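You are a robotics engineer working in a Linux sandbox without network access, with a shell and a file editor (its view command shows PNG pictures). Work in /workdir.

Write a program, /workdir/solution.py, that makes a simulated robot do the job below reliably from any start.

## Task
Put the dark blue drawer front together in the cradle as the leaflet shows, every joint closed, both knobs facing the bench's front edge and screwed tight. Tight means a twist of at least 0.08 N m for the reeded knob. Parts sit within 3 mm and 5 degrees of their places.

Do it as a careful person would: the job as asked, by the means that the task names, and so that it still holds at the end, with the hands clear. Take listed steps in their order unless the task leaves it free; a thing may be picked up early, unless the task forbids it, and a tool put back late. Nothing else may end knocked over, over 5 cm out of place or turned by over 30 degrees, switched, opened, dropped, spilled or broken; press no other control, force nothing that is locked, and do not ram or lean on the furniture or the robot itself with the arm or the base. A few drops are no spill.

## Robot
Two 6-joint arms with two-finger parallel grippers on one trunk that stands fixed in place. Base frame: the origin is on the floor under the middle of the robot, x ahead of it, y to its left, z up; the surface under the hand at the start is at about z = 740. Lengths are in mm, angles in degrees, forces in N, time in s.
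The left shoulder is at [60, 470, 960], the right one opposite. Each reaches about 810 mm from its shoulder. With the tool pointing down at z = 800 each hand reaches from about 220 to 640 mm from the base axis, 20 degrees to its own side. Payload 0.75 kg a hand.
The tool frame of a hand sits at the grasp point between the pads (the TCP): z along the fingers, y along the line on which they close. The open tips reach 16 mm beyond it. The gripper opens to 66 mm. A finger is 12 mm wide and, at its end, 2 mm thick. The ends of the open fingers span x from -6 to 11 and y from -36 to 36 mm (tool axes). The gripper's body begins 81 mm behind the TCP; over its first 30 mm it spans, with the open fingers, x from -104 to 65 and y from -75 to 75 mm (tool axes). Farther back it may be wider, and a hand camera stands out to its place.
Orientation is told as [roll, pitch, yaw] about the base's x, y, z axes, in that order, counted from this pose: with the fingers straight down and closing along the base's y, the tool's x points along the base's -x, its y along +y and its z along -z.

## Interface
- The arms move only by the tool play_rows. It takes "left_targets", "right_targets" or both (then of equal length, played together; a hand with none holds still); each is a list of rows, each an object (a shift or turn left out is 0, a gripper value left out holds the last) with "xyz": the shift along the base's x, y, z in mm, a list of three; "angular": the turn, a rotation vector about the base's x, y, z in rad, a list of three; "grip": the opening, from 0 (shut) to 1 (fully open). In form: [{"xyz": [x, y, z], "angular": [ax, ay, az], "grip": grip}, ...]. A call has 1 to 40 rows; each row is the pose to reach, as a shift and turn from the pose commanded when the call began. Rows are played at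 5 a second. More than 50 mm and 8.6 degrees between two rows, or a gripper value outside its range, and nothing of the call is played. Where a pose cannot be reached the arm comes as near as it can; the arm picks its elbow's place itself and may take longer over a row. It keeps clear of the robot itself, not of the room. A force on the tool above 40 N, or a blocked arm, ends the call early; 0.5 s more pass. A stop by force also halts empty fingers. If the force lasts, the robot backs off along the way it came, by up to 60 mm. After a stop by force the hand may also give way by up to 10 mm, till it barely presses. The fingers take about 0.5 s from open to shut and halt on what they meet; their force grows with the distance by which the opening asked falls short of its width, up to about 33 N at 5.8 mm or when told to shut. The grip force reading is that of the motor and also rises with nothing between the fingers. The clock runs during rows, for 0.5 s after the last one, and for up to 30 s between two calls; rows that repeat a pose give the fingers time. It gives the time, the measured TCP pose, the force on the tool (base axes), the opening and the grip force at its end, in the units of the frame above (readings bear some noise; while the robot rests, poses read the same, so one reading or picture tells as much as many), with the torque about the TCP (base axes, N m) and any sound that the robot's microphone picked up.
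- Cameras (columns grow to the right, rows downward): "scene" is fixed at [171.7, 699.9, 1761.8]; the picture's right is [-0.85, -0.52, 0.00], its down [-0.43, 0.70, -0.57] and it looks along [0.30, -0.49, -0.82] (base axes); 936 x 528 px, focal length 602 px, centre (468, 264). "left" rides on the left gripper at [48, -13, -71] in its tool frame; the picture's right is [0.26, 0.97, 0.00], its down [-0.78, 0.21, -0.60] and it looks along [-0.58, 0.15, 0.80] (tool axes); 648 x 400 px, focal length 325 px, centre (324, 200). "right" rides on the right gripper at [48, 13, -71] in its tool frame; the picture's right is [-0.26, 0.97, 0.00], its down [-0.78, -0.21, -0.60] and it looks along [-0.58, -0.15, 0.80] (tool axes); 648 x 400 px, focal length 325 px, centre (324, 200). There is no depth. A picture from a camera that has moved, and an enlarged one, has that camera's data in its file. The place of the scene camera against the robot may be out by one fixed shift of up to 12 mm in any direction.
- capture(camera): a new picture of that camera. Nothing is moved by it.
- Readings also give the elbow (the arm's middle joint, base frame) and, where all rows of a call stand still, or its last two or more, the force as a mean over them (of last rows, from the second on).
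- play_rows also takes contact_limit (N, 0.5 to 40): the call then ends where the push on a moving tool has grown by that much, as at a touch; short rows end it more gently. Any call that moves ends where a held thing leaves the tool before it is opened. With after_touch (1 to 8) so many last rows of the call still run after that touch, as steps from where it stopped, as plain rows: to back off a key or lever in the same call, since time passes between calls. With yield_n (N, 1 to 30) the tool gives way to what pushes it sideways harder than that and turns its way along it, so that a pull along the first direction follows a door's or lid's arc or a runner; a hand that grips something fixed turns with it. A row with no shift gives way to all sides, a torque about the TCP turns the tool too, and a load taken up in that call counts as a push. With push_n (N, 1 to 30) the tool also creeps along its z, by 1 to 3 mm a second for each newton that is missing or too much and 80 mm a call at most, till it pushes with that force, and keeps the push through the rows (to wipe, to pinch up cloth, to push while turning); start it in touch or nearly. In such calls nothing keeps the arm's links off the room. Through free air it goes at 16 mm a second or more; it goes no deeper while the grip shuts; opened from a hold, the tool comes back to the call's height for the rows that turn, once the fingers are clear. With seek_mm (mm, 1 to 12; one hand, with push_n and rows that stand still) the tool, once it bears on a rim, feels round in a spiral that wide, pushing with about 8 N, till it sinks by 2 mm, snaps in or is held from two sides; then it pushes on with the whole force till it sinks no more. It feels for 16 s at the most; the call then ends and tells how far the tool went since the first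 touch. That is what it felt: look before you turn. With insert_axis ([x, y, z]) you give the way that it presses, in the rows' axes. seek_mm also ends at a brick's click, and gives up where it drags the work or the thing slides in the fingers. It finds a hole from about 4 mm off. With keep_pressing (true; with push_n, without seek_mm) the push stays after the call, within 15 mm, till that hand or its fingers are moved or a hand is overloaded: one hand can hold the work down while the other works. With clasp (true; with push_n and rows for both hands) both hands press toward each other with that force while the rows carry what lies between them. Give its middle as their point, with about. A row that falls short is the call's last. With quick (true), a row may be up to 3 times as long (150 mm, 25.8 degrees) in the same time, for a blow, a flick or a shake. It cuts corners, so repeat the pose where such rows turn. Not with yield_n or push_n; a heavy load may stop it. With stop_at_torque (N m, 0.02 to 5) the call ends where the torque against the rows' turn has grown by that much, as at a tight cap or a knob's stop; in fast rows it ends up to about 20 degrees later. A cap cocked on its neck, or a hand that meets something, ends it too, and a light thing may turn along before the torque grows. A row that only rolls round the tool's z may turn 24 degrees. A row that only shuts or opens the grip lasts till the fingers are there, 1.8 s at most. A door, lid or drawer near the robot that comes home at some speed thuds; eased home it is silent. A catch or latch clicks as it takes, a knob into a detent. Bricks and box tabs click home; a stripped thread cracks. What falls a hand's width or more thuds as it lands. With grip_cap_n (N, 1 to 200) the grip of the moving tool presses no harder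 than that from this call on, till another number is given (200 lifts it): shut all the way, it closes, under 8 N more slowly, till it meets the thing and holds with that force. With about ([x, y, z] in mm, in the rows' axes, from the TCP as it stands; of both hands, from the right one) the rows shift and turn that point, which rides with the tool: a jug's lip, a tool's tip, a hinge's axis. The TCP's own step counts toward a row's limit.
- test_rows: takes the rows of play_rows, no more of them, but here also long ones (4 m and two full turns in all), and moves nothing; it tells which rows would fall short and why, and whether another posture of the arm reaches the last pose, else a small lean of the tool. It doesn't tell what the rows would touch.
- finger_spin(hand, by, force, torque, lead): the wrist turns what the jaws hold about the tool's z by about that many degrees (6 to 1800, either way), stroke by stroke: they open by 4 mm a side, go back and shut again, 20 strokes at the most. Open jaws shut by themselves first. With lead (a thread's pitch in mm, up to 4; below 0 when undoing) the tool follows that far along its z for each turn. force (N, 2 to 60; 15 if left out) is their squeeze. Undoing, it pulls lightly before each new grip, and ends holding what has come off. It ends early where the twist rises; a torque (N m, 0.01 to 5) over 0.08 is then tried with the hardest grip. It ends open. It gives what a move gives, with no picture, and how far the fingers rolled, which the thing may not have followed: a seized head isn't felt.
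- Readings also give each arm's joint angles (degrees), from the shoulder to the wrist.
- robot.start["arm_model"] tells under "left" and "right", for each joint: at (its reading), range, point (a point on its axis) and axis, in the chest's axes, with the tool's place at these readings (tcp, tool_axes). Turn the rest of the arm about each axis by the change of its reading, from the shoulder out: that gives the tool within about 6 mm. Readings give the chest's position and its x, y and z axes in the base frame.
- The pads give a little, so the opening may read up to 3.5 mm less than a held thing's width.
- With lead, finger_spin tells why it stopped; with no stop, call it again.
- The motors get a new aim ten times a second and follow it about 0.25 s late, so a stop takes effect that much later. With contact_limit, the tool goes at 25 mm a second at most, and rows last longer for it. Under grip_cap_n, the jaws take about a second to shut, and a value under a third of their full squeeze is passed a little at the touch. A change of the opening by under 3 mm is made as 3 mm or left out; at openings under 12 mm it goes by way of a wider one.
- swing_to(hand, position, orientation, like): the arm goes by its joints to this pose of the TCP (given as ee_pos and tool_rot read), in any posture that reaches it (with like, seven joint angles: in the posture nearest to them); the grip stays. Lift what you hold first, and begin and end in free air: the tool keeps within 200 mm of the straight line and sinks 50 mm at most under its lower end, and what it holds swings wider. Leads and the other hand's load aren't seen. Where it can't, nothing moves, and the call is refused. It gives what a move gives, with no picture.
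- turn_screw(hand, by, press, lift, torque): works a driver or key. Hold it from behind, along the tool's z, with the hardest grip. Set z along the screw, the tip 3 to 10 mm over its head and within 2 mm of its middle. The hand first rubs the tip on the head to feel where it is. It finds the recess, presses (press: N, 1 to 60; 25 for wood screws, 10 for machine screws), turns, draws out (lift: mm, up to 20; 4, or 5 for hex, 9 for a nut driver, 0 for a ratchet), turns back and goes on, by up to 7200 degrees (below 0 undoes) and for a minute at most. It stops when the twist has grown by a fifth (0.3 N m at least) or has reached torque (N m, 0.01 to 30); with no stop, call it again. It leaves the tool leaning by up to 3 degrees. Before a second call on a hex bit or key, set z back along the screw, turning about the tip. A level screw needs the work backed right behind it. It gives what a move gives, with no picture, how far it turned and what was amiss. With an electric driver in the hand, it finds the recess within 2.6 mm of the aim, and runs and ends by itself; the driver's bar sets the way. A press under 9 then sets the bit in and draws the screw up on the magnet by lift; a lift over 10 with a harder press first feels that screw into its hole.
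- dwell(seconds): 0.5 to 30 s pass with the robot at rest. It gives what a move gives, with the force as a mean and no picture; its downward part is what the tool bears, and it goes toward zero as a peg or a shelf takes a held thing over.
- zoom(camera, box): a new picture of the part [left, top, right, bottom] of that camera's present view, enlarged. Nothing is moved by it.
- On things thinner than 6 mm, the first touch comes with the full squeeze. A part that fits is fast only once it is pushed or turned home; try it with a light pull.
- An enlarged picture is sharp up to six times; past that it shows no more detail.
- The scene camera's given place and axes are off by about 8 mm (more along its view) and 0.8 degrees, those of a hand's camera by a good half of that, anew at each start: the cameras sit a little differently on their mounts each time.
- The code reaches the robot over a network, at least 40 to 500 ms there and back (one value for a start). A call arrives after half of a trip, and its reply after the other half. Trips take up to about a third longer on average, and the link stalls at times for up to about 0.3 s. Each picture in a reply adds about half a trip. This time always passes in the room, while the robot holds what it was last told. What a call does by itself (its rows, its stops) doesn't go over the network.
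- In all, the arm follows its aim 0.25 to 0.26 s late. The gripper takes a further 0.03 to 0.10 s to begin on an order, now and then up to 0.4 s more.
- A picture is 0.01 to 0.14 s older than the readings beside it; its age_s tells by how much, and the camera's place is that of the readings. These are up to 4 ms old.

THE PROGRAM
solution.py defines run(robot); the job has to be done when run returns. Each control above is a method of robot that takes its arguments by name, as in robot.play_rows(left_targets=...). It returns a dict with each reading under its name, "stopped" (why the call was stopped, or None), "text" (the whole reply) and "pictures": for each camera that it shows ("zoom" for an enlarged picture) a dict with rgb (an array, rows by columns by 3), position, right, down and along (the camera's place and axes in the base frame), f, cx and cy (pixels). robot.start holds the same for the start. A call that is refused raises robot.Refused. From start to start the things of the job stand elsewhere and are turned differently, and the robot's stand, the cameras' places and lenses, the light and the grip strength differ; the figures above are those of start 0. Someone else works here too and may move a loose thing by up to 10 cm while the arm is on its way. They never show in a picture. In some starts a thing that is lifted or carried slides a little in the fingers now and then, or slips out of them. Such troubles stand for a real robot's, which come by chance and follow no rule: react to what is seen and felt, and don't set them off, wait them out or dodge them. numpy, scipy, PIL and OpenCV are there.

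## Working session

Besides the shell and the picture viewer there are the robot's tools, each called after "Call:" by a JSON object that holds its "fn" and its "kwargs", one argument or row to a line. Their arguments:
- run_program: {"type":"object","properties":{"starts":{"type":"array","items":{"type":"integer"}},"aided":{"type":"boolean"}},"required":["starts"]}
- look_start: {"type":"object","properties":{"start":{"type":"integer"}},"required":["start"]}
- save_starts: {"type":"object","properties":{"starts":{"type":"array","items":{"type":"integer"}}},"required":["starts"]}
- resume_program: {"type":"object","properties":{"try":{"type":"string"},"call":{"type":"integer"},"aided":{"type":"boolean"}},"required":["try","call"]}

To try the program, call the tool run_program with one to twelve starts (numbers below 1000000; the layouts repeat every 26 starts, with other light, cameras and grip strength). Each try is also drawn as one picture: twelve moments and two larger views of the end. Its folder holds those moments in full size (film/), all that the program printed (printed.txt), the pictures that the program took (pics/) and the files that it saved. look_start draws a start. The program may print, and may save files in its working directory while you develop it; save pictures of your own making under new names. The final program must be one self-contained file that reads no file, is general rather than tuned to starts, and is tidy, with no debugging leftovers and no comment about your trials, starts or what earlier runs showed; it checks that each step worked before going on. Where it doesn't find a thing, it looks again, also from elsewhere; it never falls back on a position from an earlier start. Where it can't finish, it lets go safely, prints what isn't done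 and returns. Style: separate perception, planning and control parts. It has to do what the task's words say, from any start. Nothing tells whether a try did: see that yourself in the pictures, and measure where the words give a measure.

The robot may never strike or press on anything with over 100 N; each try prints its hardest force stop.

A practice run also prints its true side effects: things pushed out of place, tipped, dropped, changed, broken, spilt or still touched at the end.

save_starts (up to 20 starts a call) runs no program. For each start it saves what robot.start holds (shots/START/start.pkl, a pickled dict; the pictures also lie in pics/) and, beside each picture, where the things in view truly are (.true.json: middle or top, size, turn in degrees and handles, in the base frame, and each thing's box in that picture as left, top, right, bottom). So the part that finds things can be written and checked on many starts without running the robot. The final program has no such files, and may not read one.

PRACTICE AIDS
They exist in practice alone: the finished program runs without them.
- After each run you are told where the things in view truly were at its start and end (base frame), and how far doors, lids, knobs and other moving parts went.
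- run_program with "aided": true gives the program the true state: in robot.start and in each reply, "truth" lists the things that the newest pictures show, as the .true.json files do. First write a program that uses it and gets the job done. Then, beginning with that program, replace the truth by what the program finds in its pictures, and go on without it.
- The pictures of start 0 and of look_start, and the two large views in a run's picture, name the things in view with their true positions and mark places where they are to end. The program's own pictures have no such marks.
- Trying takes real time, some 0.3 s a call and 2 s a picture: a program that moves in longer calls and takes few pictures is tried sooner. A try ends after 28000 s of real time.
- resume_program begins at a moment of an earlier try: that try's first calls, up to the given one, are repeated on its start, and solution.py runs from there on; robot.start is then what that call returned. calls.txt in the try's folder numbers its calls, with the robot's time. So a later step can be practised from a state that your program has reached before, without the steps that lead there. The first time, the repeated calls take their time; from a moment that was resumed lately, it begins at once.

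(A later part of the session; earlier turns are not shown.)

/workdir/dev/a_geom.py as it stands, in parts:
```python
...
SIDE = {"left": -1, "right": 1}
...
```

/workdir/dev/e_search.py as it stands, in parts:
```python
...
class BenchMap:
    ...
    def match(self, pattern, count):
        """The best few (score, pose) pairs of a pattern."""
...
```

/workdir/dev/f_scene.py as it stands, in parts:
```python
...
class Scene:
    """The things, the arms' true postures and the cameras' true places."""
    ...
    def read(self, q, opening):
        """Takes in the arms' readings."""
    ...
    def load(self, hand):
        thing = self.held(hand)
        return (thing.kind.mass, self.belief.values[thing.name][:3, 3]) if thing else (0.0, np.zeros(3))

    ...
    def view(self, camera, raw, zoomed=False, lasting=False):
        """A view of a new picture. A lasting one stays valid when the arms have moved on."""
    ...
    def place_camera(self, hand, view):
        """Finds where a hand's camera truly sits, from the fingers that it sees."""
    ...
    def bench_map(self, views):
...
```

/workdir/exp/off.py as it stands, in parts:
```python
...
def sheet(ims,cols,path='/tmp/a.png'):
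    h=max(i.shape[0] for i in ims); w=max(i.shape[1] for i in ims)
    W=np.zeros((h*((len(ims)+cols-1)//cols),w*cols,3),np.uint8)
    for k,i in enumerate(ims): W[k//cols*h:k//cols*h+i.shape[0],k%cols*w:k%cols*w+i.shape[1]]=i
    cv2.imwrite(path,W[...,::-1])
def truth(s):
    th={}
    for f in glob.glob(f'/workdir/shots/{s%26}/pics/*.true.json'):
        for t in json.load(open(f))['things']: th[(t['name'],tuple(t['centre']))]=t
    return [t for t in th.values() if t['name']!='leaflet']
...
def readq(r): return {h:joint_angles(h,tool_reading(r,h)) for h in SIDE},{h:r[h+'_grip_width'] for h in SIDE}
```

```bash
cd /workdir && cat dev/e_search.py dev/f_scene.py
```

```text
# ======================================================================================
# Perception: finding things anywhere on the bench
# ======================================================================================


def silhouette(picture, camera, placed):
    """A mask of the pixels that some (pose, shape) pairs cover."""
    mask = np.zeros(picture.size[::-1], np.uint8)
    for T, shape in placed:
        for solid in shape.solids:
            points = apply(inverse(camera) @ T, solid.points)
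            a, b = points[solid.edges[:, 0]], points[solid.edges[:, 1]]
            cut = (a[:, 2] < 20) != (b[:, 2] < 20)
            share = (20 - a[cut, 2:]) / (b[cut, 2:] - a[cut, 2:])
            points = np.vstack([points[points[:, 2] >= 20], a[cut] + share * (b[cut] - a[cut])])
            if len(points) > 2:
                pixels = np.clip(picture.pixels(np.eye(4), points)[0], -30000, 30000).astype(np.int32)
                cv2.fillConvexPoly(mask, cv2.convexHull(pixels), 1)
    return mask


class BenchMap:
    """Some pictures laid over the bench: at a chosen height, where it is painted, wooden or of brass."""

    CELL = 3.0
    XS, YS = np.arange(BENCH_FRONT - 30, 830, CELL), np.arange(-780, 820, CELL)

    def __init__(self, sights):
        """Each sight is a picture, its camera's pose and the mask of what hides the bench in it."""
        self.layers, self.maps = [], {}
        grid = self._grid(BENCH_Z)[15::6, ::6]
        for picture, camera, hidden in sights:
            free = 1 - cv2.dilate(hidden, np.ones((7, 7), np.uint8))
            pixels, depth = picture.pixels(camera, grid)
            pixels = pixels[picture.shows(pixels) & (depth > 0)].astype(int)
            pixels = pixels[free[pixels[:, 1], pixels[:, 0]] > 0]
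            if len(pixels) > 5:
                colours = self._colours(picture.channels, picture.channels[pixels[:, 1], pixels[:, 0]])
                self.layers.append((picture, camera, colours * free[..., None]))

    @staticmethod
    def _colours(channels, samples):
        bench = np.median(samples[samples[:, 0] >= np.median(samples[:, 0])], axis=0)
        light = channels[..., 0] / bench[0]
        warmth = channels[..., 1] / (channels[..., 0] + 0.02) - bench[1] / bench[0]
        green = channels[..., 2] / (channels[..., 0] + 0.02) - bench[2] / bench[0]
        paint = np.clip((-warmth - 0.1) / 0.1, 0, 1) * (light < 0.8) * (green < 0.15)
        wood = np.clip((warmth - 0.12) / 0.1, 0, 1) * (light > 0.35)
        brass = np.clip((warmth - 0.55) / 0.2, 0, 1) * (light > 0.1)
        return np.dstack([paint, wood * (1 - brass), brass, np.ones_like(light)]).astype(np.float32)

    def _grid(self, height):
        return np.stack([*np.meshgrid(self.XS, self.YS, indexing="ij"), np.full((len(self.XS), len(self.YS)), height)], -1)

    def at(self, height):
        """Maps of paint, wood and brass from -1 (not there) through 0 (unseen) to 1."""
        if height not in self.maps:
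            grid, total = self._grid(height), 0
            for picture, camera, colours in self.layers:
                pixels, depth = picture.pixels(camera, grid)
                steepness = (camera[2, 3] - height) / np.linalg.norm(grid - camera[:3, 3], axis=-1)
                weight = (depth > 0) * np.maximum(steepness, 0) ** 4 * np.minimum(picture.f / np.abs(depth), 1)
                total = total + weight[..., None] * cv2.remap(colours, pixels.astype(np.float32), None, cv2.INTER_LINEAR)
            total = total + np.zeros((*grid.shape[:2], 4))
            self.maps[height] = ((2 * total[..., :3] - total[..., 3:]) / (total[..., 3:] + 0.003)).astype(np.float32)
        return self.maps[height]

    def match(self, pattern, count):
        """The best few (score, pose) pairs of a pattern."""
        values = self.at(pattern.height)[..., pattern.colour]
        rows, columns = np.nonzero(cv2.erode(values, np.ones((3, 3))) > 0.3)
        if not len(rows):
            return []
        border = pattern.reach // 2
        top, left = max(rows.min() - border, 0), max(columns.min() - border, 0)
        values = values[top:rows.max() + border + 1, left:columns.max() + border + 1]
        scores = np.array([cv2.filter2D(values, -1, kernel, borderType=cv2.BORDER_CONSTANT)
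                           for kernel in pattern.kernels])
        best, turn, found = scores.max(0), scores.argmax(0), []
        for _ in range(count):
            i, j = np.unravel_index(best.argmax(), best.shape)
            place = pose(rot_z(pattern.turns[turn[i, j]]), (self.XS[top + i], self.YS[left + j], BENCH_Z))
            found.append((best[i, j], place @ pattern.rest))
            cv2.circle(best, (int(j), int(i)), int(pattern.apart / self.CELL), -1.0, -1)
        return found


class Pattern:
    """What a thing shows from above when it rests in some way: patches of its colour, and a rim without."""

    def __init__(self, kind, attitude, lift, height, colour, patches, turns, apart):
        self.kind, self.colour, self.apart = kind, colour, apart
        self.rest, self.height, self.turns = pose(attitude, lift * EZ), BENCH_Z + height, np.array(turns) * DEG
        self.reach = int(max(np.hypot(abs(x) + a / 2 + 12, abs(y) + b / 2 + 12) for x, y, a, b in patches) / BenchMap.CELL)
        ticks = np.arange(-self.reach, self.reach + 1) * BenchMap.CELL
        xs, ys = np.meshgrid(ticks, ticks, indexing="ij")
        self.kernels = [self._kernel(xs * np.cos(t) + ys * np.sin(t), ys * np.cos(t) - xs * np.sin(t), patches)
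                        for t in self.turns]

    @staticmethod
    def _kernel(xs, ys, patches):
        def area(x, y, a, b):
            cover = (np.clip((a / 2 - np.abs(xs - x)) / BenchMap.CELL + 0.5, 0, 1)
                     * np.clip((b / 2 - np.abs(ys - y)) / BenchMap.CELL + 0.5, 0, 1))
            return cover / cover.sum()

        kernel = 0
        for x, y, a, b in patches:
            rim = sum(area(x + s * (a / 2 + 6), y, 8, b) + area(x, y + s * (b / 2 + 6), a, 8) for s in (-1, 1))
            kernel = kernel + (area(x, y, a - 2, b - 2) / 2 - rim / 8) / len(patches)
        return kernel.astype(np.float32)


FACE_UP = rot_y(np.pi / 2)
PATTERNS = {
    "cradle": [Pattern(CRADLE, np.eye(3), 0, 34, 1,
                       [(0, s * 190, 60, 20) for s in (-1, 1)]
                       + [(t * 20.5, s * 125, 20, 70) for s in (-1, 1) for t in (-1, 1)], range(-40, 41, 2), 100)],
    "rail": [Pattern(RAIL, np.eye(3), 22.5, 45, 0, [(0, 0, 20, 360)], range(-90, 90, 2), 25),
             Pattern(RAIL, FACE_UP, 10, 20, 0, [(0, 0, 45, 360)], range(-90, 90, 2), 40)],
    "panel": [Pattern(PANEL, FACE_UP, 10, 14, 0, [(0, 0, 118, 130)], range(-90, 90, 4), 80)],
    "upright": [Pattern(MUNTIN, FACE_UP, 10, 20, 0, [(0, 0, 100, 45)], range(-90, 90, 5), 40),
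                Pattern(MUNTIN, rot_x(np.pi / 2), 22.5, 45, 0, [(0, 0, 20, 100)], range(-90, 90, 5), 25)],
    "knob": [Pattern(KNOB, FACE_UP, 0, 20, 2, [(0, 0, 26, 26)], (0, 45), 25)],
}


# ======================================================================================
# Perception: the scene as it is known
# ======================================================================================


class Thing:
    """A thing of the job. It lies loose, is held by a hand, or is placed in the cradle."""

    def __init__(self, name, family, kind):
        self.name, self.family, self.kind, self.frame = name, family, kind, Frame(name)
        self.holder, self.placed, self.identified = None, False, False


class Scene:
    """The things, the arms' true postures and the cameras' true places."""

    NUMBERS = {"rail": 2, "panel": 2, "upright": 3, "knob": 2}

    def __init__(self, start):
        self.belief, self.things, self.cradle = Belief(), [], None
        self.names, self.balances = itertools.count(), {}
        self.tools, self.opening, self.q = {}, {}, {}
        for hand in SIDE:
            self.belief.put(hand, np.zeros(13), ToolFrame.ERRORS)
            self.belief.put(hand + " play", np.zeros(6), ToolFrame.PLAY)
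            self.belief.put(hand + " camera", nominal_mount(hand), spread(0.4, (2.8, 2.8, 4.5)))
            self.tools[hand] = ToolFrame(hand, hand + " play", joint_angles(hand, tool_reading(start, hand)), 0)
        self.belief.put("scene camera", camera_reading(start["pictures"]["scene"]), spread(0.8, (10, 10, 16)))

    def read(self, q, opening):
        """Takes in the arms' readings."""
        self.opening = dict(opening)
        for hand, tool in self.tools.items():
            travel = np.abs(q[hand] - tool.q)
            if travel.max() > 0.2 * DEG:
                self.belief.fade(tool.play, np.exp(-travel / (8 * DEG) - travel.max()), ToolFrame.PLAY)
                self.belief.loosen(hand, 0.02 * np.sqrt(min(travel.max(), 1)) * ToolFrame.ERRORS)
            tool.q, tool.torques = q[hand], Posture(hand, q[hand]).weight_torques(*self.load(hand))

    def held(self, hand):
        return next((thing for thing in self.things if thing.holder == hand), None)

    def load(self, hand):
        thing = self.held(hand)
        return (thing.kind.mass, self.belief.values[thing.name][:3, 3]) if thing else (0.0, np.zeros(3))

    def pose(self, thing):
        return self.belief.pose(thing.frame)

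    def tool(self, hand):
        return self.belief.pose(self.tools[hand])

    def camera(self, name):
        return Frame(name + " camera", self.tools.get(name))

    def readings_for(self, hand, tool):
        """The joint readings at which the tool truly has this pose; None if it is out of reach."""
        q = joint_angles(hand, shifted(tool, -self.belief.values[hand][10:]))
        if q is None:
            return None
        return q - self.tools[hand].slack(self.belief.values, Posture(hand, q).weight_torques(*self.load(hand)))

    def loose(self, family=None):
        return [t for t in self.things if not (t.placed or t.holder) and family in (None, t.family)]

    def missing(self):
        return [family for family, number in self.NUMBERS.items()
                if sum(thing.family == family for thing in self.things) < number]

    def add(self, family, kind, T, sigma):
        thing = Thing(f"{family} {next(self.names)}", family, kind)
        self.belief.put(thing.name, T, sigma)
        self.things.append(thing)
        return thing

    def remove(self, thing):
        self.things.remove(thing)
        self.belief.drop(thing.name)

    def attach(self, thing, parent, T, sigma):
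        thing.frame.parent = parent
        self.belief.put(thing.name, T, sigma)

    # Views

    def robot_bodies(self, tools):
        bodies = []
        for hand, tool in tools.items():
            posture = Posture(hand, tool.q)
            bodies += [(Fixed(pose(None, side * self.opening[hand] / 2 * EY), tool), shape)
                       for side, shape in FINGERS.items()]
            bodies += [(tool, HAND_BODY), (Fixed(posture.fore_frame), FOREARM_BODY),
                       (Fixed(posture.upper_frame), UPPER_ARM_BODY)]
        return bodies + [(None, ROBOT_BASE), (None, BENCH_TOP)]

    def view(self, camera, raw, zoomed=False, lasting=False):
        """A view of a new picture. A lasting one stays valid when the arms have moved on."""
        picture = Picture(raw, self.balances.get(camera) if zoomed else None)
        self.balances[camera] = picture.balance
        tools = self.tools
        if lasting:
            tools = {hand: ToolFrame(hand, tool.play, tool.q, tool.torques) for hand, tool in tools.items()}
            if camera in tools:
                tools[camera].play = f"past play {next(self.names)}"
                self.belief.put(tools[camera].play, np.zeros(6), ToolFrame.PLAY)
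        return View(picture, Frame(camera + " camera", tools.get(camera)), self.robot_bodies(tools))

    def forget_views(self):
        for name in [name for name in self.belief.values if name.startswith("past play")]:
            self.belief.drop(name)

    def bodies(self):
        return [(thing.frame, thing.kind.shape) for thing in self.things]

    def fit(self, views, things, sweep=True):
        bodies = self.bodies()
        return Fit(self.belief, [view.with_bodies(bodies) for view in views], [t.frame for t in things]).run(sweep)

    def place_camera(self, hand, view):
        """Finds where a hand's camera truly sits, from the fingers that it sees."""
        fingers = [frame for frame, shape in view.bodies
                   if shape in FINGERS.values() and frame.parent is view.camera.parent]
        name = hand + " camera"
        for scale in (1.0, 0.3):
            self.belief.put(name, self.belief.values[name], scale * spread(0.4, (2.8, 2.8, 4.5)))
            fit = Fit(self.belief, [view], fingers, 12).run()
            fit.accept()
        self.belief.loosen(name, spread(0.1, 0.3))
        return min(fit.support(finger)[0] for finger in fingers) > 0.5

    # Finding things

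    def bench_map(self, views):
        sights, known = [], [body for body, thing in zip(self.bodies(), self.things) if thing.holder is None]
        for view in views:
            camera = self.belief.pose(view.camera)
            placed = [(self.belief.pose(frame), shape) for frame, shape in view.bodies[:-1] + known
                      if shape is not CRADLE.shape]
            sights.append((view.picture, camera, silhouette(view.picture, camera, placed)))
        return BenchMap(sights)

    def sight_cradle(self, view):
        """Looks for the cradle all over one picture, and corrects that camera by it."""
        for score, T in self.bench_map([view]).match(PATTERNS["cradle"][0], 1):
            if score < 0.4:
                break
            state, new = self.belief.state(), self.cradle is None
            if new:
                self.cradle = self.add("cradle", CRADLE, T, spread((0.01, 0.01, 10), (60, 60, 0.05)))
                self.cradle.placed = True
            self.belief.observe(self.cradle.frame, view.camera, inverse(self.belief.pose(view.camera)) @ T,
                                spread((4, 4, 1.2), (4, 5, 30)))
            fit = self.fit([view], [self.cradle])
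            share, count = fit.support(self.cradle.frame)
            if share > 0.55 and count > 25:
                fit.accept()
                return True
            if new:
                self.things.remove(self.cradle)
                self.cradle = None
            self.belief.restore(state)
        return False

    def discover(self, views):
        """Looks for all missing parts in some views, the large ones first."""
        for family in self.missing():
            bench = self.bench_map(views)
            matches = [(score, T, pattern) for pattern in PATTERNS[family] for score, T in bench.match(pattern, 4)]
            trials = [self._try(views, family, T, pattern) for score, T, pattern in matches if score > 0.45]
            for share, T, kind in sorted(trials, key=lambda trial: -trial[0]):
                if share > 0.6 and family in self.missing() and not self._occupied(kind, T):
                    self._settle(views, self.add(family, kind, T, self._rest_doubt(T, 1.5, 1, 1)))

    @staticmethod
    def _rest_doubt(T, across, tilt, up):
        return spread((tilt, tilt, across * 0.8), (across, across, up), T[:3, :3].T)

    def _try(self, views, family, T, pattern):
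        """How well a part fits the views when it lies about like this, and its best pose."""
        best = (0, T, pattern.kind)
        for turn in (0, np.pi / 2) if family == "panel" else (0,):
            state, start = self.belief.state(), pose(rot_z(turn) @ T[:3, :3], T[:3, 3])
            thing = self.add(family, pattern.kind, start,
                             self._rest_doubt(start, 3, *((5, 6) if family == "panel" else (1, 1))))
            for sweep in (True, False):
                fit = self.fit(views, [thing], sweep)
                self.belief.values = self.belief.varied(fit.step)
            share, count = fit.support(thing.frame)
            best = max(best, (share * count / (count + 2), self.pose(thing), pattern.kind), key=lambda b: b[0])
            self.things.remove(thing)
            self.belief.restore(state)
        return best

    def _occupied(self, kind, T):
        points = apply(T, kind.blocks[0][0] + 0.5 * (kind.probes - kind.blocks[0][0]))
        return any(np.any(np.all(np.abs(apply(inverse(self.pose(thing)), points) - centre) < half, axis=1))
                   for thing in self.things for centre, half in thing.kind.blocks[:1])

    def _settle(self, views, thing):
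        """Refines a loose part; one that lies flat on the bench is laid exactly so."""
        self.fit(views, [thing], False).accept()
        T = self.pose(thing)
        up = np.round(T[2, :3])
        if T[2, :3] @ up > np.cos(1.5 * DEG) and np.abs(up).sum() == 1:
            flat = pose(rotation(cross(T[:3, :3] @ up, EZ)) @ T[:3, :3], T[:3, 3])
            height = apply(flat, thing.kind.probes)[:, 2].min() - BENCH_Z
            if abs(height) < 2.5:
                self.belief.observe(thing.frame, None, shifted(flat, -height * EZ),
                                    self._rest_doubt(T, 50, 0.05, 0.1))
```

```bash
cd /workdir && cat dev/h_drive.py exp/off.py exp/t1.py exp/x1.py b.sh
```

```text
# ======================================================================================
# Control: driving the soft arms
# ======================================================================================


class Drive:
    """Turns wanted joint readings into commands. It learns the arm's sag and friction as it goes.

    Rows count from a commanded pose that the robot doesn't tell, so that is estimated too.
    """

    STIFFNESS = np.array([43, 265, 227, 10.4, 37, 10.4])
    SMALLEST_MOVE = np.array([0.03, 0.03, 0.04, 0.1, 0.08, 0.12]) * DEG

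    def __init__(self, hand, q):
        self.hand, self.q, self.load = hand, q, (0.0, np.zeros(3))
        self.sag = np.array([0.23, 0.07, 0.75, 0.4]) * DEG
        self.friction = np.array([0.19, 1.0, 0.45, 0.18, 0.27, 0.21]) * DEG
        self.cov = np.diag(np.r_[np.zeros(6), np.array([0.05, 0.04, 0.4, 0.4]) * DEG, 0.15 * self.friction] ** 2)
        self.forget_aim(q)

    def forget_aim(self, q):
        """Takes the command to be the one that would leave the arm at q."""
        self.q, self.way = q, np.zeros(6)
        self.aim = self.command(q, self.way)
        self.cov[:6, :] = self.cov[:, :6] = 0
        self.cov[:6, :6] = np.diag(np.r_[np.full(3, 2 * DEG), np.full(3, 12)] ** 2)
        self.learn(q)

    def droop(self, q):
        posture = Posture(self.hand, q)
        own = posture.weight_torques()
        return np.r_[0, self.sag, 0] * own + (posture.weight_torques(*self.load) - own) / self.STIFFNESS

    def command(self, q, way):
        return Posture(self.hand, q - self.droop(q) + self.friction * way).tool

    def commands(self, path):
        """The poses to command for a path of joint readings, pushing each joint the way it has to go."""
        poses, rest, way = [], self.q, np.zeros(6)
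        for q in path:
            moves = np.abs(q - rest) > self.SMALLEST_MOVE
            way, rest = np.where(moves, np.sign(q - rest), way), np.where(moves, q, rest)
            poses.append(self.command(q, way))
        self.way = way
        return poses

    def learn(self, q):
        """Takes in where the joints came to rest in free air."""
        aimed = joint_angles(self.hand, self.aim)
        travel, self.q = np.abs(q - self.q).max(), q
        if aimed is None:
            return
        self.cov[:6, :6] += np.diag(np.r_[np.full(3, 0.1 * DEG), np.full(3, 0.3)] ** 2) * (1 + 6 * min(travel, 0.5))
        posture = Posture(self.hand, aimed)
        errors = twists(posture.tool)
        errors[3:, 3:] = np.eye(3)
        rates = np.c_[np.linalg.lstsq(posture.twists(), errors, rcond=1e-6)[0],
                      np.diag(posture.weight_torques())[:, 1:5], -np.diag(self.way)]
        noise = np.where(self.way != 0, 0.06 * DEG, 0.7 * self.friction)
        gain = self.cov @ rates.T @ np.linalg.inv(rates @ self.cov @ rates.T + np.diag(noise ** 2))
        step = gain @ (q - aimed - self.droop(q) + self.friction * self.way)
        self.cov = self.cov - gain @ rates @ self.cov
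        self.aim = pose(self.aim[:3, :3] @ rotation(step[:3]), self.aim[:3, 3] + step[3:6])
        self.sag, self.friction = self.sag + step[6:10], np.maximum(self.friction + step[10:], 0.05 * DEG)


class Arms:
    """The robot's two arms: plays paths of joint readings and keeps the latest readings."""

    ROW_SHIFT, ROW_TURN, ROWS = 49.0, 8.4 * DEG, 40

    def __init__(self, robot):
        self.robot = robot
        self.take(robot.start)
        self.drives = {hand: Drive(hand, self.q[hand]) for hand in SIDE}

    def take(self, reply):
        self.reply = reply
        self.q = {hand: joint_angles(hand, tool_reading(reply, hand)) for hand in SIDE}
        for hand, q in self.q.items():
            if q is None:
                self.q[hand] = np.delete(reply[hand + "_joint angles"], 2) * DEG
        self.opening = {hand: reply[hand + "_grip_width"] for hand in SIDE}
        return reply

    def follow(self, paths, openings=None, free=True, **options):
        """Plays a path for each hand named; returns why it was stopped, or None."""
        stopped = self.play({hand: self.drives[hand].commands(path) for hand, path in paths.items()},
                            openings, **options)
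        if free and not stopped:
            for hand in paths:
                self.drives[hand].learn(self.q[hand])
        return stopped

    def play(self, commands, openings=None, **options):
        """Commands a list of poses for each hand named, in rows that are short enough."""
        count = max(map(len, commands.values()))
        steps = [{hand: self.drives[hand].aim for hand in commands}]
        for k in range(count):
            last, step = steps[-1], {hand: poses[min(k, len(poses) - 1)] for hand, poses in commands.items()}
            size = max(np.max(np.divide(gap(last[hand], step[hand]), (self.ROW_SHIFT, self.ROW_TURN)))
                       for hand in step)
            pieces = int(size) + 1
            steps += [{hand: blend(last[hand], step[hand], n / pieces) for hand in step}
                      for n in range(1, pieces + 1)]
        for first in range(1, len(steps), self.ROWS):
            chunk = steps[first:first + self.ROWS]
            rows = {hand + "_targets": [self._row(hand, step[hand], (openings or {}).get(hand)) for step in chunk]
                    for hand in commands}
            stopped = self.take(self.robot.play_rows(**rows, **options))["stopped"]
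            for hand in commands:
                self.drives[hand].aim = chunk[-1][hand]
                if stopped:
                    self.drives[hand].forget_aim(self.q[hand])
            if stopped:
                return stopped
        return None

    def _row(self, hand, target, opening):
        aim = self.drives[hand].aim
        row = {"xyz": (target[:3, 3] - aim[:3, 3]).tolist(),
               "angular": rotation_vector(target[:3, :3] @ aim[:3, :3].T).tolist()}
        if opening is not None:
            row["grip"] = float(np.clip(opening / FULL_OPENING, 0, 1))
        return row
import sys,pickle,json,time,glob
for f in sorted(glob.glob('/workdir/dev/[a-z]_*.py')): exec(compile(open(f).read(),f,'exec'))
np.set_printoptions(precision=2,suppress=True,linewidth=190)
def overlay(rgb,E,shift=None,k=1,gam=0.7):
    im=cv2.resize((255*(rgb/255.)**gam).astype(np.uint8),None,fx=k,fy=k,interpolation=cv2.INTER_CUBIC)
    for e in E:
        sh=np.zeros_like(e.pixels) if shift is None else shift
        if hasattr(e,'offsets'): w,t=e.misfit(sh,np.full(len(sh),1.5))
        else: t=np.ones(len(sh))
        for u,n,tt,f in zip(e.pixels+sh,e.normal,t,e.firm):
            c=((0,255,0) if f else (0,220,255)) if tt>0.2 else (255,0,0)
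            a=((u+0.5)*k-0.5); tn=np.array([n[1],-n[0]])*2*k
            cv2.line(im,tuple((16*(a-tn)).astype(int).tolist()),tuple((16*(a+tn)).astype(int).tolist()),c,1,cv2.LINE_AA,4)
    return im
def sheet(ims,cols,path='/tmp/a.png'):
    h=max(i.shape[0] for i in ims); w=max(i.shape[1] for i in ims)
    W=np.zeros((h*((len(ims)+cols-1)//cols),w*cols,3),np.uint8)
    for k,i in enumerate(ims): W[k//cols*h:k//cols*h+i.shape[0],k%cols*w:k%cols*w+i.shape[1]]=i
    cv2.imwrite(path,W[...,::-1])
def truth(s):
    th={}
    for f in glob.glob(f'/workdir/shots/{s%26}/pics/*.true.json'):
        for t in json.load(open(f))['things']: th[(t['name'],tuple(t['centre']))]=t
    return [t for t in th.values() if t['name']!='leaflet']
def compare(S,s):
    tr=truth(s); o=[]
    for t in S.things:
        T=S.pose(t); c=apply(T,(t.kind.probes.min(0)+t.kind.probes.max(0))/2)
        if t.family=='cradle': o.append('cradle %s %.1f'%(T[:2,3].round(1),np.degrees(np.arctan2(T[1,0],T[0,0])))); continue
        m=min(tr,key=lambda x:np.linalg.norm(x['centre']-c)); o.append('%s/%s%s'%(t.family[:2],m['name'].split()[-1][:2],(c-m['centre']).round(0).astype(int)))
    return ' '.join(o)
def readq(r): return {h:joint_angles(h,tool_reading(r,h)) for h in SIDE},{h:r[h+'_grip_width'] for h in SIDE}
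exec(open('/workdir/exp/off.py').read())
ims=[]
for s in (3,7,18,22):
    D=pickle.load(open(f'runs/006_start{s}/log.pkl','rb')); L=D['log']; st=D['start']; t0=time.time()
    S=Scene(st); S.read(*readq(st)); V=[]
    for h in SIDE: print(S.place_camera(h,S.view(h,st['pictures'][h])),end=' ')
    V.append(S.view('scene',st['pictures']['scene'],lasting=True))
    for e in L[:4]:
        S.read(*readq(e['r']))
        for h in SIDE: V.append(S.view(h,e['pics'][h],lasting=True))
    print([S.sight_cradle(v) for v in V],time.time()-t0)
    M=S.bench_map(V); ims.append(((M.at(760.)+1)*127).astype(np.uint8)[...,[2,1,0]])
    S.discover(V); print(compare(S,s),S.missing(),time.time()-t0)
    S.fit(V,S.things,False).accept(); print(compare(S,s))
sheet([cv2.resize(i,None,fx=1.7,fy=1.7) for i in ims],2)
import pickle,time
np.set_printoptions(precision=2,suppress=True,linewidth=200)
def jp(q0,q1):
    n=int(np.abs(q1-q0).max()/(6*DEG))+1; return [q0+(q1-q0)*k/n for k in range(1,n+1)]
def run(robot):
    A=Arms(robot); h='right'; D=A.drives[h]; rng=np.random.default_rng(0)
    def now(): return Posture(h,A.q[h]).tool
    def err(T,tag):
        N=now(); print(tag,'t %.1f'%A.reply['time'],N[:3,3]-T[:3,3],rotation_vector(N[:3,:3]@T[:3,:3].T)/DEG,'dq',(A.q[h]-joint_angles(h,T))/DEG,'way',D.way.astype(int),flush=True)
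    def go(T,n=1,op=None,tag='go'):
        for k in range(n):
            A.follow({h:jp(A.q[h],joint_angles(h,T))},op and {h:op[0]}); err(T,tag+str(k))
    def show(tag):
        r=A.reply; print(tag,'t %.1f'%r['time'],now()[:3,3],'q',A.q[h]/DEG,'F',r.get(h+'_mean force'),r[h+'_ft_force'],r[h+'_wrist_torque'],r['stopped'],flush=True)
    def raw(rows,**kw):
        r=A.take(robot.play_rows(right_targets=[{'xyz':list(map(float,x))} for x in rows],**kw)); return r
    for R in (TOOL_DOWN,rot_y(-55*DEG)@TOOL_DOWN):
        T=pose(R,(520,-430,860)); go(T,3,[0])
        for k in range(3):
            T=shifted(T,rng.normal(0,2,3)); go(T,2,tag='small')
        T=pose(R,(520,-430,790)); go(T,2); aim=D.aim
        r=raw([(0,0,-5*k) for k in range(1,13)],contact_limit=4); show('touch'); print(r['text'][:600])
        raw([(0,0,0)]*3); show('still')
        for k in range(4): raw([(0,0,-5)]*3); show('press')
        raw([(0,0,20)]*3); show('back')
        raw([(0,0,40)]*3); show('up40')
        D.forget_aim(A.q[h]); go(T,3,tag='resync')
        T2=shifted(T,(0,0,-30)); go(T2,1)
        r=raw([(0,0,0)]*10,push_n=15,insert_axis=[0,0,-1]) if 0 else raw([(0,0,0)]*15,push_n=15); show('push_n'); print(r['text'][:600])
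        raw([(0,0,0)]*3); show('still')
        raw([(0,0,40)]*3); show('up40')
        D.forget_aim(A.q[h])
    print(D.sag/DEG,D.friction/DEG)
#!/bin/bash
cat "$@" > /workdir/solution.py
```

View /workdir/start0/pics/000_scene.png

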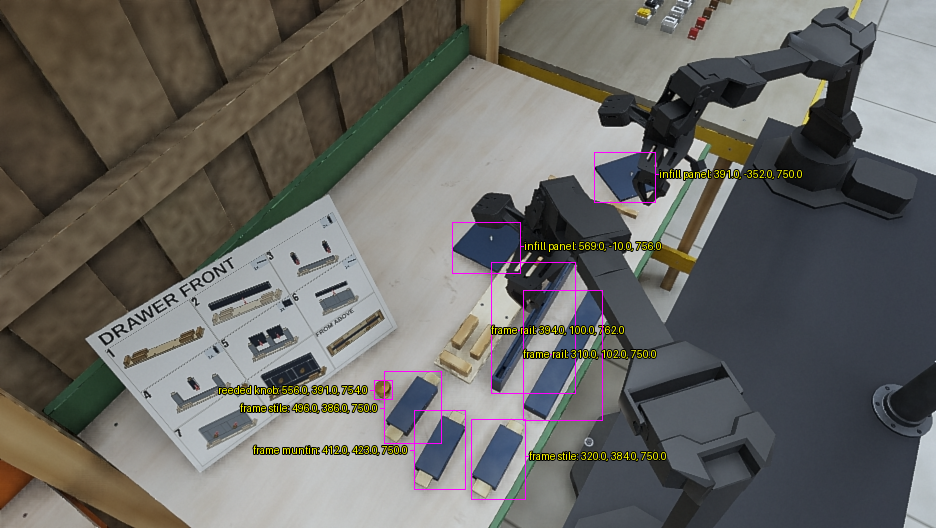

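```bash
cd /workdir && ls runs runs/005_start0/pics | head -80 && python3 - <<'E'
exec(open('/workdir/exp/off.py').read())
for s in range(26):
    st=pickle.load(open(f'shots/{s}/start.pkl','rb'))
    p=st['pictures']['scene']
    print(s,'cam',np.round(p['position']),round(p['f']),'L',np.round(st['left_ee_pos']),'R',np.round(st['right_ee_pos']))
    print('    ',' | '.join('%s %s y%d t%d'%(t['name'][:14],np.round(t['centre']).astype(int),t.get('yaw',0),t.get('tilt',0)) for t in sorted(truth(s),key=lambda t:t['name'])))
E
```

```text
runs:
003_start0
004_start0
005_start0
006_start18
006_start22
006_start3
006_start7
007_start3
008_start0

runs/005_start0/pics:
000_left.json
000_left.png
000_right.json
000_right.png
000_scene.json
000_scene.png
004_scene.json
004_scene.png
007_left.json
007_left.png
009_left.json
009_left.png
011_left.json
011_left.png
012_zoom.json
012_zoom.png
014_zoom.json
014_zoom.png
015_zoom.json
015_zoom.png
019_left.json
019_left.png
020_zoom.json
020_zoom.png
021_zoom.json
021_zoom.png
022_zoom.json
022_zoom.png
023_zoom.json
023_zoom.png
027_left.json
027_left.png
028_zoom.json
028_zoom.png
029_zoom.json
029_zoom.png
031_left.json
031_left.png
033_zoom.json
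033_zoom.png
034_zoom.json
034_zoom.png
036_left.json
036_left.png
037_zoom.json
037_zoom.png
038_zoom.json
038_zoom.png
041_left.json
041_left.png
042_zoom.json
042_zoom.png
047_right.json
047_right.png
049_right.json
049_right.png
052_right.json
052_right.png
053_zoom.json
053_zoom.png
055_right.json
055_right.png
056_zoom.json
056_zoom.png
057_zoom.json
057_zoom.png
0 cam [ 172.  700. 1762.] 602 L [ 354.  223. 1027.] R [ 287.  -41. 1053.]
     frame muntin [412 423 750] y5 t90 | frame rail [394 100 762] y-88 t0 | frame rail [310 102 750] y-88 t90 | frame stile [320 384 750] y2 t90 | frame stile [496 386 750] y1 t90 | infill panel [569 -10 756] y87 t6 | infill panel [ 391 -352  750] y55 t0 | reeded knob [556 391 754] y169 t0 | reeded knob [ 459 -138  754] y-161 t0
1 cam [ 108.  964. 1427.] 670 L [ 378.  242. 1032.] R [344. -85. 988.]
     frame muntin [438 382 750] y31 t90 | frame rail [387  77 762] y-87 t0 | frame rail [307  30 750] y-91 t90 | frame stile [332 392 750] y1 t90 | frame stile [566 349 750] y29 t90 | infill panel [494  74 762] y-173 t0 | infill panel [ 588 -144  758] y125 t8 | reeded knob [377 525 754] y35 t0 | reeded knob [ 424 -332  754] y141 t0
2 cam [ 171.  549. 1701.] 658 L [ 326.  138. 1039.] R [ 278.  -80. 1088.]
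     frame muntin [424 291 750] y-13 t90 | frame rail [382  -8 762] y-89 t0 | frame rail [317 -34 750] y-92 t90 | frame stile [338 314 750] y5 t90 | frame stile [557 335 750] y19 t90 | infill panel [ 375 -377  760] y165 t8 | infill panel [525  -5 760] y149 t7 | reeded knob [422 434 754] y113 t0 | reeded knob [ 535 -439  754] y-22 t0
3 cam [-200.  803. 1882.] 725 L [ 369.  283. 1028.] R [ 349.  -58. 1007.]
     frame muntin [395 405 750] y-2 t90 | frame rail [417  59 762] y-89 t0 | frame rail [340  62 750] y-96 t90 | frame stile [311 400 750] y-5 t90 | frame stile [507 419 750] y-24 t90 | infill panel [ 365 -213  764] y-90 t0 | infill panel [ 581 -137  758] y-123 t7 | reeded knob [509 564 754] y-40 t0 | reeded knob [ 431 -416  754] y140 t0
4 cam [-150. -492. 1552.] 617 L [ 284.   62. 1071.] R [ 373. -189. 1004.]
     frame muntin [451 267 750] y-1 t90 | frame rail [557 -73 762] y87 t0 | frame rail [356 -45 750] y-83 t90 | frame stile [339 284 750] y0 t90 | frame stile [521 235 750] y-5 t90 | infill panel [ 340 -318  763] y91 t11 | infill panel [ 567 -399  761] y-108 t11 | reeded knob [316 431 754] y92 t0 | reeded knob [ 344 -445  754] y-93 t0
5 cam [  -8. 1040. 1770.] 725 L [441. 373. 997.] R [351. -44. 961.]
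     frame muntin [447 431 750] y1 t90 | frame rail [387 127 762] y-90 t0 | frame rail [327  61 750] y-90 t90 | frame stile [330 422 750] y10 t90 | frame stile [562 423 750] y-2 t90 | infill panel [565  64 757] y128 t5 | infill panel [ 542 -154  763] y-147 t11 | reeded knob [372 553 754] y70 t0 | reeded knob [ 579 -326  754] y107 t0
6 cam [  66. -461. 1618.] 662 L [ 353.  310. 1049.] R [349. -55. 960.]
     frame muntin [415 498 750] y10 t90 | frame rail [417  91 762] y-91 t0 | frame rail [340 168 750] y-96 t90 | frame stile [331 477 750] y8 t90 | frame stile [548 370 750] y13 t90 | infill panel [ 455 -197  764] y-103 t0 | infill panel [586  33 750] y100 t0 | reeded knob [438 632 754] y-72 t0 | reeded knob [ 602 -216  754] y-175 t0
7 cam [-145.  634. 1447.] 636 L [ 319.  153. 1060.] R [ 377. -182. 1014.]
     frame muntin [461 335 750] y-4 t90 | frame rail [435   2 762] y-91 t0 | frame rail [366  43 750] y-91 t90 | frame stile [388 325 750] y-6 t90 | frame stile [552 333 750] y13 t90 | infill panel [ 415 -263  764] y-90 t0 | infill panel [ 577 -331  759] y-177 t9 | reeded knob [393 538 754] y125 t0 | reeded knob [ 420 -408  754] y89 t0
8 cam [-149. 1239. 1954.] 725 L [ 333.  122. 1037.] R [ 328. -134. 1057.]
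     frame muntin [457 278 750] y-8 t90 | frame rail [388 -31 762] y-93 t0 | frame rail [325 -76 750] y-88 t90 | frame stile [330 246 750] y-6 t90 | frame stile [587 265 750] y14 t90 | infill panel [ 365 -363  764] y-90 t0 | infill panel [570 -53 757] y-121 t5 | reeded knob [318 354 754] y-75 t0 | reeded knob [ 445 -565  754] y-58 t0
9 cam [ -22. -513. 1507.] 632 L [ 392.  306. 1070.] R [351. -40. 960.]
     frame muntin [395 437 750] y-1 t90 | frame rail [395 163 762] y91 t0 | frame rail [327 151 750] y-89 t90 | frame stile [315 439 750] y7 t90 | frame stile [477 463 750] y-2 t90 | infill panel [ 400 -155  764] y-118 t0 | infill panel [ 580 -102  759] y8 t8 | reeded knob [337 638 754] y-62 t0 | reeded knob [ 451 -320  754] y112 t0
10 cam [-545. -720. 2251.] 725 L [381. 173. 992.] R [ 332. -122. 1002.]
     frame muntin [398 296 750] y-10 t90 | frame rail [398  28 762] y-91 t0 | frame rail [320  26 750] y-86 t90 | frame stile [312 314 750] y5 t90 | frame stile [521 289 750] y19 t90 | infill panel [ 365 -313  764] y-90 t0 | infill panel [565 -81 757] y-49 t5 | reeded knob [467 447 754] y-78 t0 | reeded knob [ 345 -447  754] y9 t0
11 cam [-450.  805. 1670.] 725 L [ 405.  299. 1057.] R [ 346.  -75. 1037.]
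     frame muntin [412 427 750] y8 t90 | frame rail [403 101 762] y-96 t0 | frame rail [310 116 750] y-88 t90 | frame stile [330 413 750] y-8 t90 | frame stile [510 419 750] y-24 t90 | infill panel [ 538 -282  760] y100 t9 | infill panel [604  65 750] y12 t0 | reeded knob [475 589 754] y-144 t0 | reeded knob [ 329 -455  754] y-138 t0
12 cam [ 130. -738. 1445.] 621 L [ 362.  209. 1015.] R [ 283.  -67. 1077.]
     frame muntin [483 321 750] y-1 t90 | frame rail [390  29 762] y-91 t0 | frame rail [317 -26 750] y-93 t90 | frame stile [319 309 750] y-8 t90 | frame stile [551 324 750] y4 t90 | infill panel [ 530 -320  764] y-4 t0 | infill panel [522 -20 760] y-79 t9 | reeded knob [491 447 754] y180 t0 | reeded knob [ 576 -420  754] y-84 t0
13 cam [ 208.  996. 1683.] 725 L [ 344.   84. 1020.] R [ 411. -282. 1010.]
     frame muntin [403 238 750] y0 t90 | frame rail [ 399 -107  762] y-89 t0 | frame rail [ 315 -156  750] y-92 t90 | frame stile [334 197 750] y3 t90 | frame stile [515 206 750] y-16 t90 | infill panel [ 476 -563  750] y161 t0 | infill panel [ 572 -278  756] y80 t6 | reeded knob [472 333 754] y50 t0 | reeded knob [ 446 -351  754] y110 t0
14 cam [ 171.  929. 1452.] 557 L [ 381.  238. 1013.] R [ 341.  -94. 1013.]
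     frame muntin [462 421 750] y-24 t90 | frame rail [394  23 762] y-90 t0 | frame rail [326  55 750] y-91 t90 | frame stile [315 367 750] y-8 t90 | frame stile [562 315 750] y4 t90 | infill panel [ 371 -278  760] y96 t8 | infill panel [ 603 -169  757] y-60 t8 | reeded knob [391 595 754] y-68 t0 | reeded knob [ 561 -328  754] y48 t0
15 cam [ 256.  834. 1671.] 694 L [ 408.  246. 1012.] R [348. -60. 995.]
     frame muntin [397 408 750] y-2 t90 | frame rail [384  45 762] y-91 t0 | frame rail [327  87 750] y-91 t90 | frame stile [314 416 750] y3 t90 | frame stile [481 432 750] y-9 t90 | infill panel [ 612 -183  757] y12 t7 | infill panel [599  39 750] y-83 t0 | reeded knob [461 557 754] y83 t0 | reeded knob [ 354 -406  754] y179 t0
16 cam [ 300. -571. 1532.] 505 L [368. 200. 999.] R [ 277.  -86. 1061.]
     frame muntin [421 447 750] y-7 t90 | frame rail [393  62 762] y-94 t0 | frame rail [313 112 750] y-92 t90 | frame stile [343 397 750] y-3 t90 | frame stile [533 366 750] y15 t90 | infill panel [ 365 -213  764] y-90 t0 | infill panel [ 570 -189  761] y100 t11 | reeded knob [468 593 754] y-141 t0 | reeded knob [ 327 -321  754] y-168 t0
17 cam [-437.  800. 1651.] 725 L [ 363.  209. 1016.] R [ 345.  -79. 1003.]
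     frame muntin [393 400 750] y-7 t90 | frame rail [600 159 762] y74 t0 | frame rail [365 112 750] y-95 t90 | frame stile [320 387 750] y0 t90 | frame stile [522 445 750] y6 t90 | infill panel [ 354 -201  764] y10 t0 | infill panel [ 592 -159  758] y104 t8 | reeded knob [439 533 754] y-100 t0 | reeded knob [ 402 -359  754] y-5 t0
18 cam [ -91.  892. 1852.] 725 L [ 358.  279. 1086.] R [352. -39. 994.]
     frame muntin [391 420 750] y10 t90 | frame rail [389 127 762] y-90 t0 | frame rail [320 105 750] y-93 t90 | frame stile [307 418 750] y0 t90 | frame stile [491 388 750] y-1 t90 | infill panel [ 460 -204  764] y4 t0 | infill panel [615  53 750] y130 t0 | reeded knob [322 531 754] y39 t0 | reeded knob [ 331 -314  754] y-2 t0
19 cam [-341.  710. 1855.] 725 L [ 362.  210. 1051.] R [ 281.  -71. 1081.]
     frame muntin [404 407 750] y0 t90 | frame rail [387  94 762] y-93 t0 | frame rail [321 118 750] y-88 t90 | frame stile [330 432 750] y9 t90 | frame stile [483 393 750] y-4 t90 | infill panel [ 395 -183  764] y77 t0 | infill panel [ 613 -118  750] y97 t0 | reeded knob [439 603 754] y174 t0 | reeded knob [ 398 -341  754] y-59 t0
20 cam [-492.  821. 1627.] 725 L [372. 190. 989.] R [ 267. -113. 1069.]
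     frame muntin [416 267 750] y1 t90 | frame rail [394  -3 762] y-91 t0 | frame rail [324   2 750] y-94 t90 | frame stile [318 274 750] y3 t90 | frame stile [507 285 750] y6 t90 | infill panel [ 365 -313  764] y-90 t0 | infill panel [ 462 -470  750] y-22 t0 | reeded knob [511 437 754] y-14 t0 | reeded knob [ 587 -122  754] y123 t0
21 cam [ -62. -791. 1820.] 725 L [ 360.  213. 1051.] R [ 405. -103.  961.]
     frame muntin [401 299 750] y-13 t90 | frame rail [395   8 762] y-88 t0 | frame rail [319  68 750] y-89 t90 | frame stile [311 355 750] y4 t90 | frame stile [485 354 750] y6 t90 | infill panel [ 409 -350  759] y-39 t8 | infill panel [ 600 -136  750] y83 t0 | reeded knob [339 466 754] y-54 t0 | reeded knob [ 578 -353  754] y-40 t0
22 cam [  73.  950. 1416.] 648 L [ 392.  334. 1051.] R [345. -81. 986.]
     frame muntin [398 365 750] y9 t90 | frame rail [387  83 762] y-91 t0 | frame rail [316  51 750] y-90 t90 | frame stile [314 365 750] y-5 t90 | frame stile [499 415 750] y7 t90 | infill panel [ 365 -213  764] y-90 t0 | infill panel [603  58 750] y-171 t0 | reeded knob [378 576 754] y165 t0 | reeded knob [ 419 -369  754] y92 t0
23 cam [-437. -701. 1678.] 725 L [ 332.  124. 1042.] R [ 379. -177.  999.]
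     frame muntin [428 277 750] y-4 t90 | frame rail [411 -13 762] y-90 t0 | frame rail [336   0 750] y-89 t90 | frame stile [322 303 750] y4 t90 | frame stile [533 311 750] y0 t90 | infill panel [ 353 -293  764] y12 t0 | infill panel [533 -38 759] y-96 t8 | reeded knob [393 507 754] y-58 t0 | reeded knob [ 511 -404  754] y102 t0
24 cam [ 301. -658. 1456.] 518 L [ 357.  217. 1056.] R [ 283.  -63. 1047.]
     frame muntin [403 399 750] y0 t90 | frame rail [394 118 762] y-85 t0 | frame rail [320 106 750] y-89 t90 | frame stile [315 426 750] y1 t90 | frame stile [475 386 750] y-3 t90 | infill panel [ 419 -188  764] y70 t0 | infill panel [ 606 -174  758] y-35 t6 | reeded knob [478 506 754] y159 t0 | reeded knob [ 411 -347  754] y102 t0
25 cam [-186. 1176. 2083.] 725 L [382. 257. 996.] R [ 335. -114. 1008.]
     frame muntin [484 393 750] y16 t90 | frame rail [460  58 762] y94 t0 | frame rail [375 105 750] y-88 t90 | frame stile [373 394 750] y-1 t90 | frame stile [641 321 750] y21 t90 | infill panel [ 415 -213  764] y-90 t0 | infill panel [ 664 -210  757] y48 t6 | reeded knob [503 503 754] y-25 t0 | reeded knob [ 375 -323  754] y-97 t0
```

```bash
cd /workdir && cat exp/e2.py && python3 - <<'E'
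exec(open('/workdir/exp/off.py').read())
ims=[]
for s in (7,):
    D=pickle.load(open(f'runs/006_start{s}/log.pkl','rb')); L=D['log']; st=D['start']
    S=Scene(st); S.read(*readq(st))
    for h in SIDE: print(S.place_camera(h,S.view(h,st['pictures'][h])),end=' ')
    for e in L[:4]:
        S.read(*readq(e['r']))
        for h in SIDE:
            v=S.view(h,e['pics'][h],lasting=True)
            m=S.bench_map([v]).match(PATTERNS['cradle'][0],2)
            print(h,[(round(float(a),2),b[:2,3]) for a,b in m])
            ims.append(e['pics'][h]['rgb'])
sheet([cv2.resize(i,None,fx=0.7,fy=0.7) for i in ims],4)
E
```

```text
import os
def feasible(h,T):
    q=ik(h,T); return q is not None and np.all(q>QLO+0.05) and np.all(q<QHI-0.05) and q[4]>0.35
def play2(robot,A,paths,grip=None):
    n=max(len(p) for p in paths.values()); kw={}
    for h,P in paths.items():
        P=P+[P[-1]]*(n-len(P)); a=A[h]
        kw[h+'_targets']=[dict(xyz=(T[:3,3]-a.cmd[:3,3]).tolist(),angular=rotvec(T[:3,:3]@a.cmd[:3,:3].T).tolist(),**({} if grip is None else {'grip':grip})) for T in P]
        a.cmd=P[-1]
    r=robot.play_rows(**kw)
    if r['stopped']: print('STOP',r['stopped'])
    return r
def jpath(h,T0,T1):
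    q0,q1=ik(h,T0),ik(h,T1); n=1
    while True:
        P=[fk(h,q0+(q1-q0)*k/n) for k in range(n+1)]
        if all(np.linalg.norm(a[:3,3]-b[:3,3])<45 and np.linalg.norm(rotvec(a[:3,:3]@b[:3,:3].T))<8.2*D for a,b in zip(P,P[1:])): return P[1:]
        n+=1
def lowest(T):
    return (np.array([[0,36,16],[0,-36,16],[-104,0,-81],[65,0,-81],[0,75,-81],[0,-75,-81],[-104,0,-130],[0,0,-240]])@T[:3,:3].T+T[:3,3])
def sample(h,cur,rng,cy):
    s=SIDE[h]; q0=ik(h,cur)
    for _ in range(20000):
        eye=np.array([rng.uniform(280,520),cy-s*rng.uniform(130,330),rng.uniform(900,1120)])
        tg=np.array([rng.uniform(380,470),cy-s*rng.uniform(60,220),750])
        a=rng.uniform(0,2*np.pi); T=look_pose(h,eye,tg,[np.cos(a),np.sin(a),0.01])
        if not feasible(h,T): continue
        P=jpath(h,cur,T)
        if not 4<=len(P)<=11: continue
        pts=np.vstack([lowest(X) for X in P])
        if pts[:,2].min()<830 or (-s*(pts[:,1]-cy)).min()<45 or pts[:,0].max()>560 or pts[:,0].min()<200: continue
        return P
def run(robot):
    t=time.time(); rng=np.random.default_rng(int(os.getcwd().split('start')[-1]))
    cy=np.mean([x['centre'][1] for x in robot.start['truth'] if x['name']=='frame rail'])
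    A={h:Arm0(robot,h) for h in SIDE}; log=[]
    def rec(r,pics=True):
        e=dict(r={k:v for k,v in r.items() if k not in('pictures','truth')},cmd={h:A[h].cmd for h in A},pics={})
        if pics:
            for h in SIDE: e['pics'][h]=robot.capture(camera=h)['pictures'][h]
        log.append(e); pickle.dump(dict(log=log,start=robot.start),open('log.pkl','wb'))
    r=play2(robot,A,{h:jpath(h,A[h].cmd,pose(DOWN,[380,cy-SIDE[h]*230,1000])) for h in SIDE}); rec(r)
    for k in range(14):
        r=play2(robot,A,{h:sample(h,A[h].cmd,rng,cy) for h in SIDE},grip=[1,1,1,0.7,0.4,0,1][k%7]); rec(r)
    print('views',r['time'],time.time()-t)
    for d in [0.3]*5+[-0.3]*8+[1.5,0.1,0.1,0.1,0.1,-1.5,-0.1,-0.1,0,0]:
        r=play2(robot,A,{h:[fk(h,ik(h,A[h].cmd)+d*D*np.array([1,-1,1,2,2,2]))] for h in SIDE}); rec(r,False)
    print('steps',r['time'],time.time()-t)
True True left [(0.17, array([507.,  69.])), (0.15, array([564., 399.]))]
right [(0.17, array([489., -39.])), (0.17, array([ 567., -330.]))]
left [(0.26, array([543.,  33.])), (0.18, array([525., 282.]))]
right [(0.36, array([537.,  45.])), (0.21, array([ 525., -207.]))]
left [(0.29, array([528.,  24.])), (0.18, array([540., 273.]))]
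right [(0.21, array([531.,  45.])), (0.16, array([ 516., -204.]))]
left [(0.36, array([504.,  36.])), (0.18, array([477., 327.]))]
right [(0.17, array([ 480., -261.])), (0.16, array([522.,  36.]))]
```

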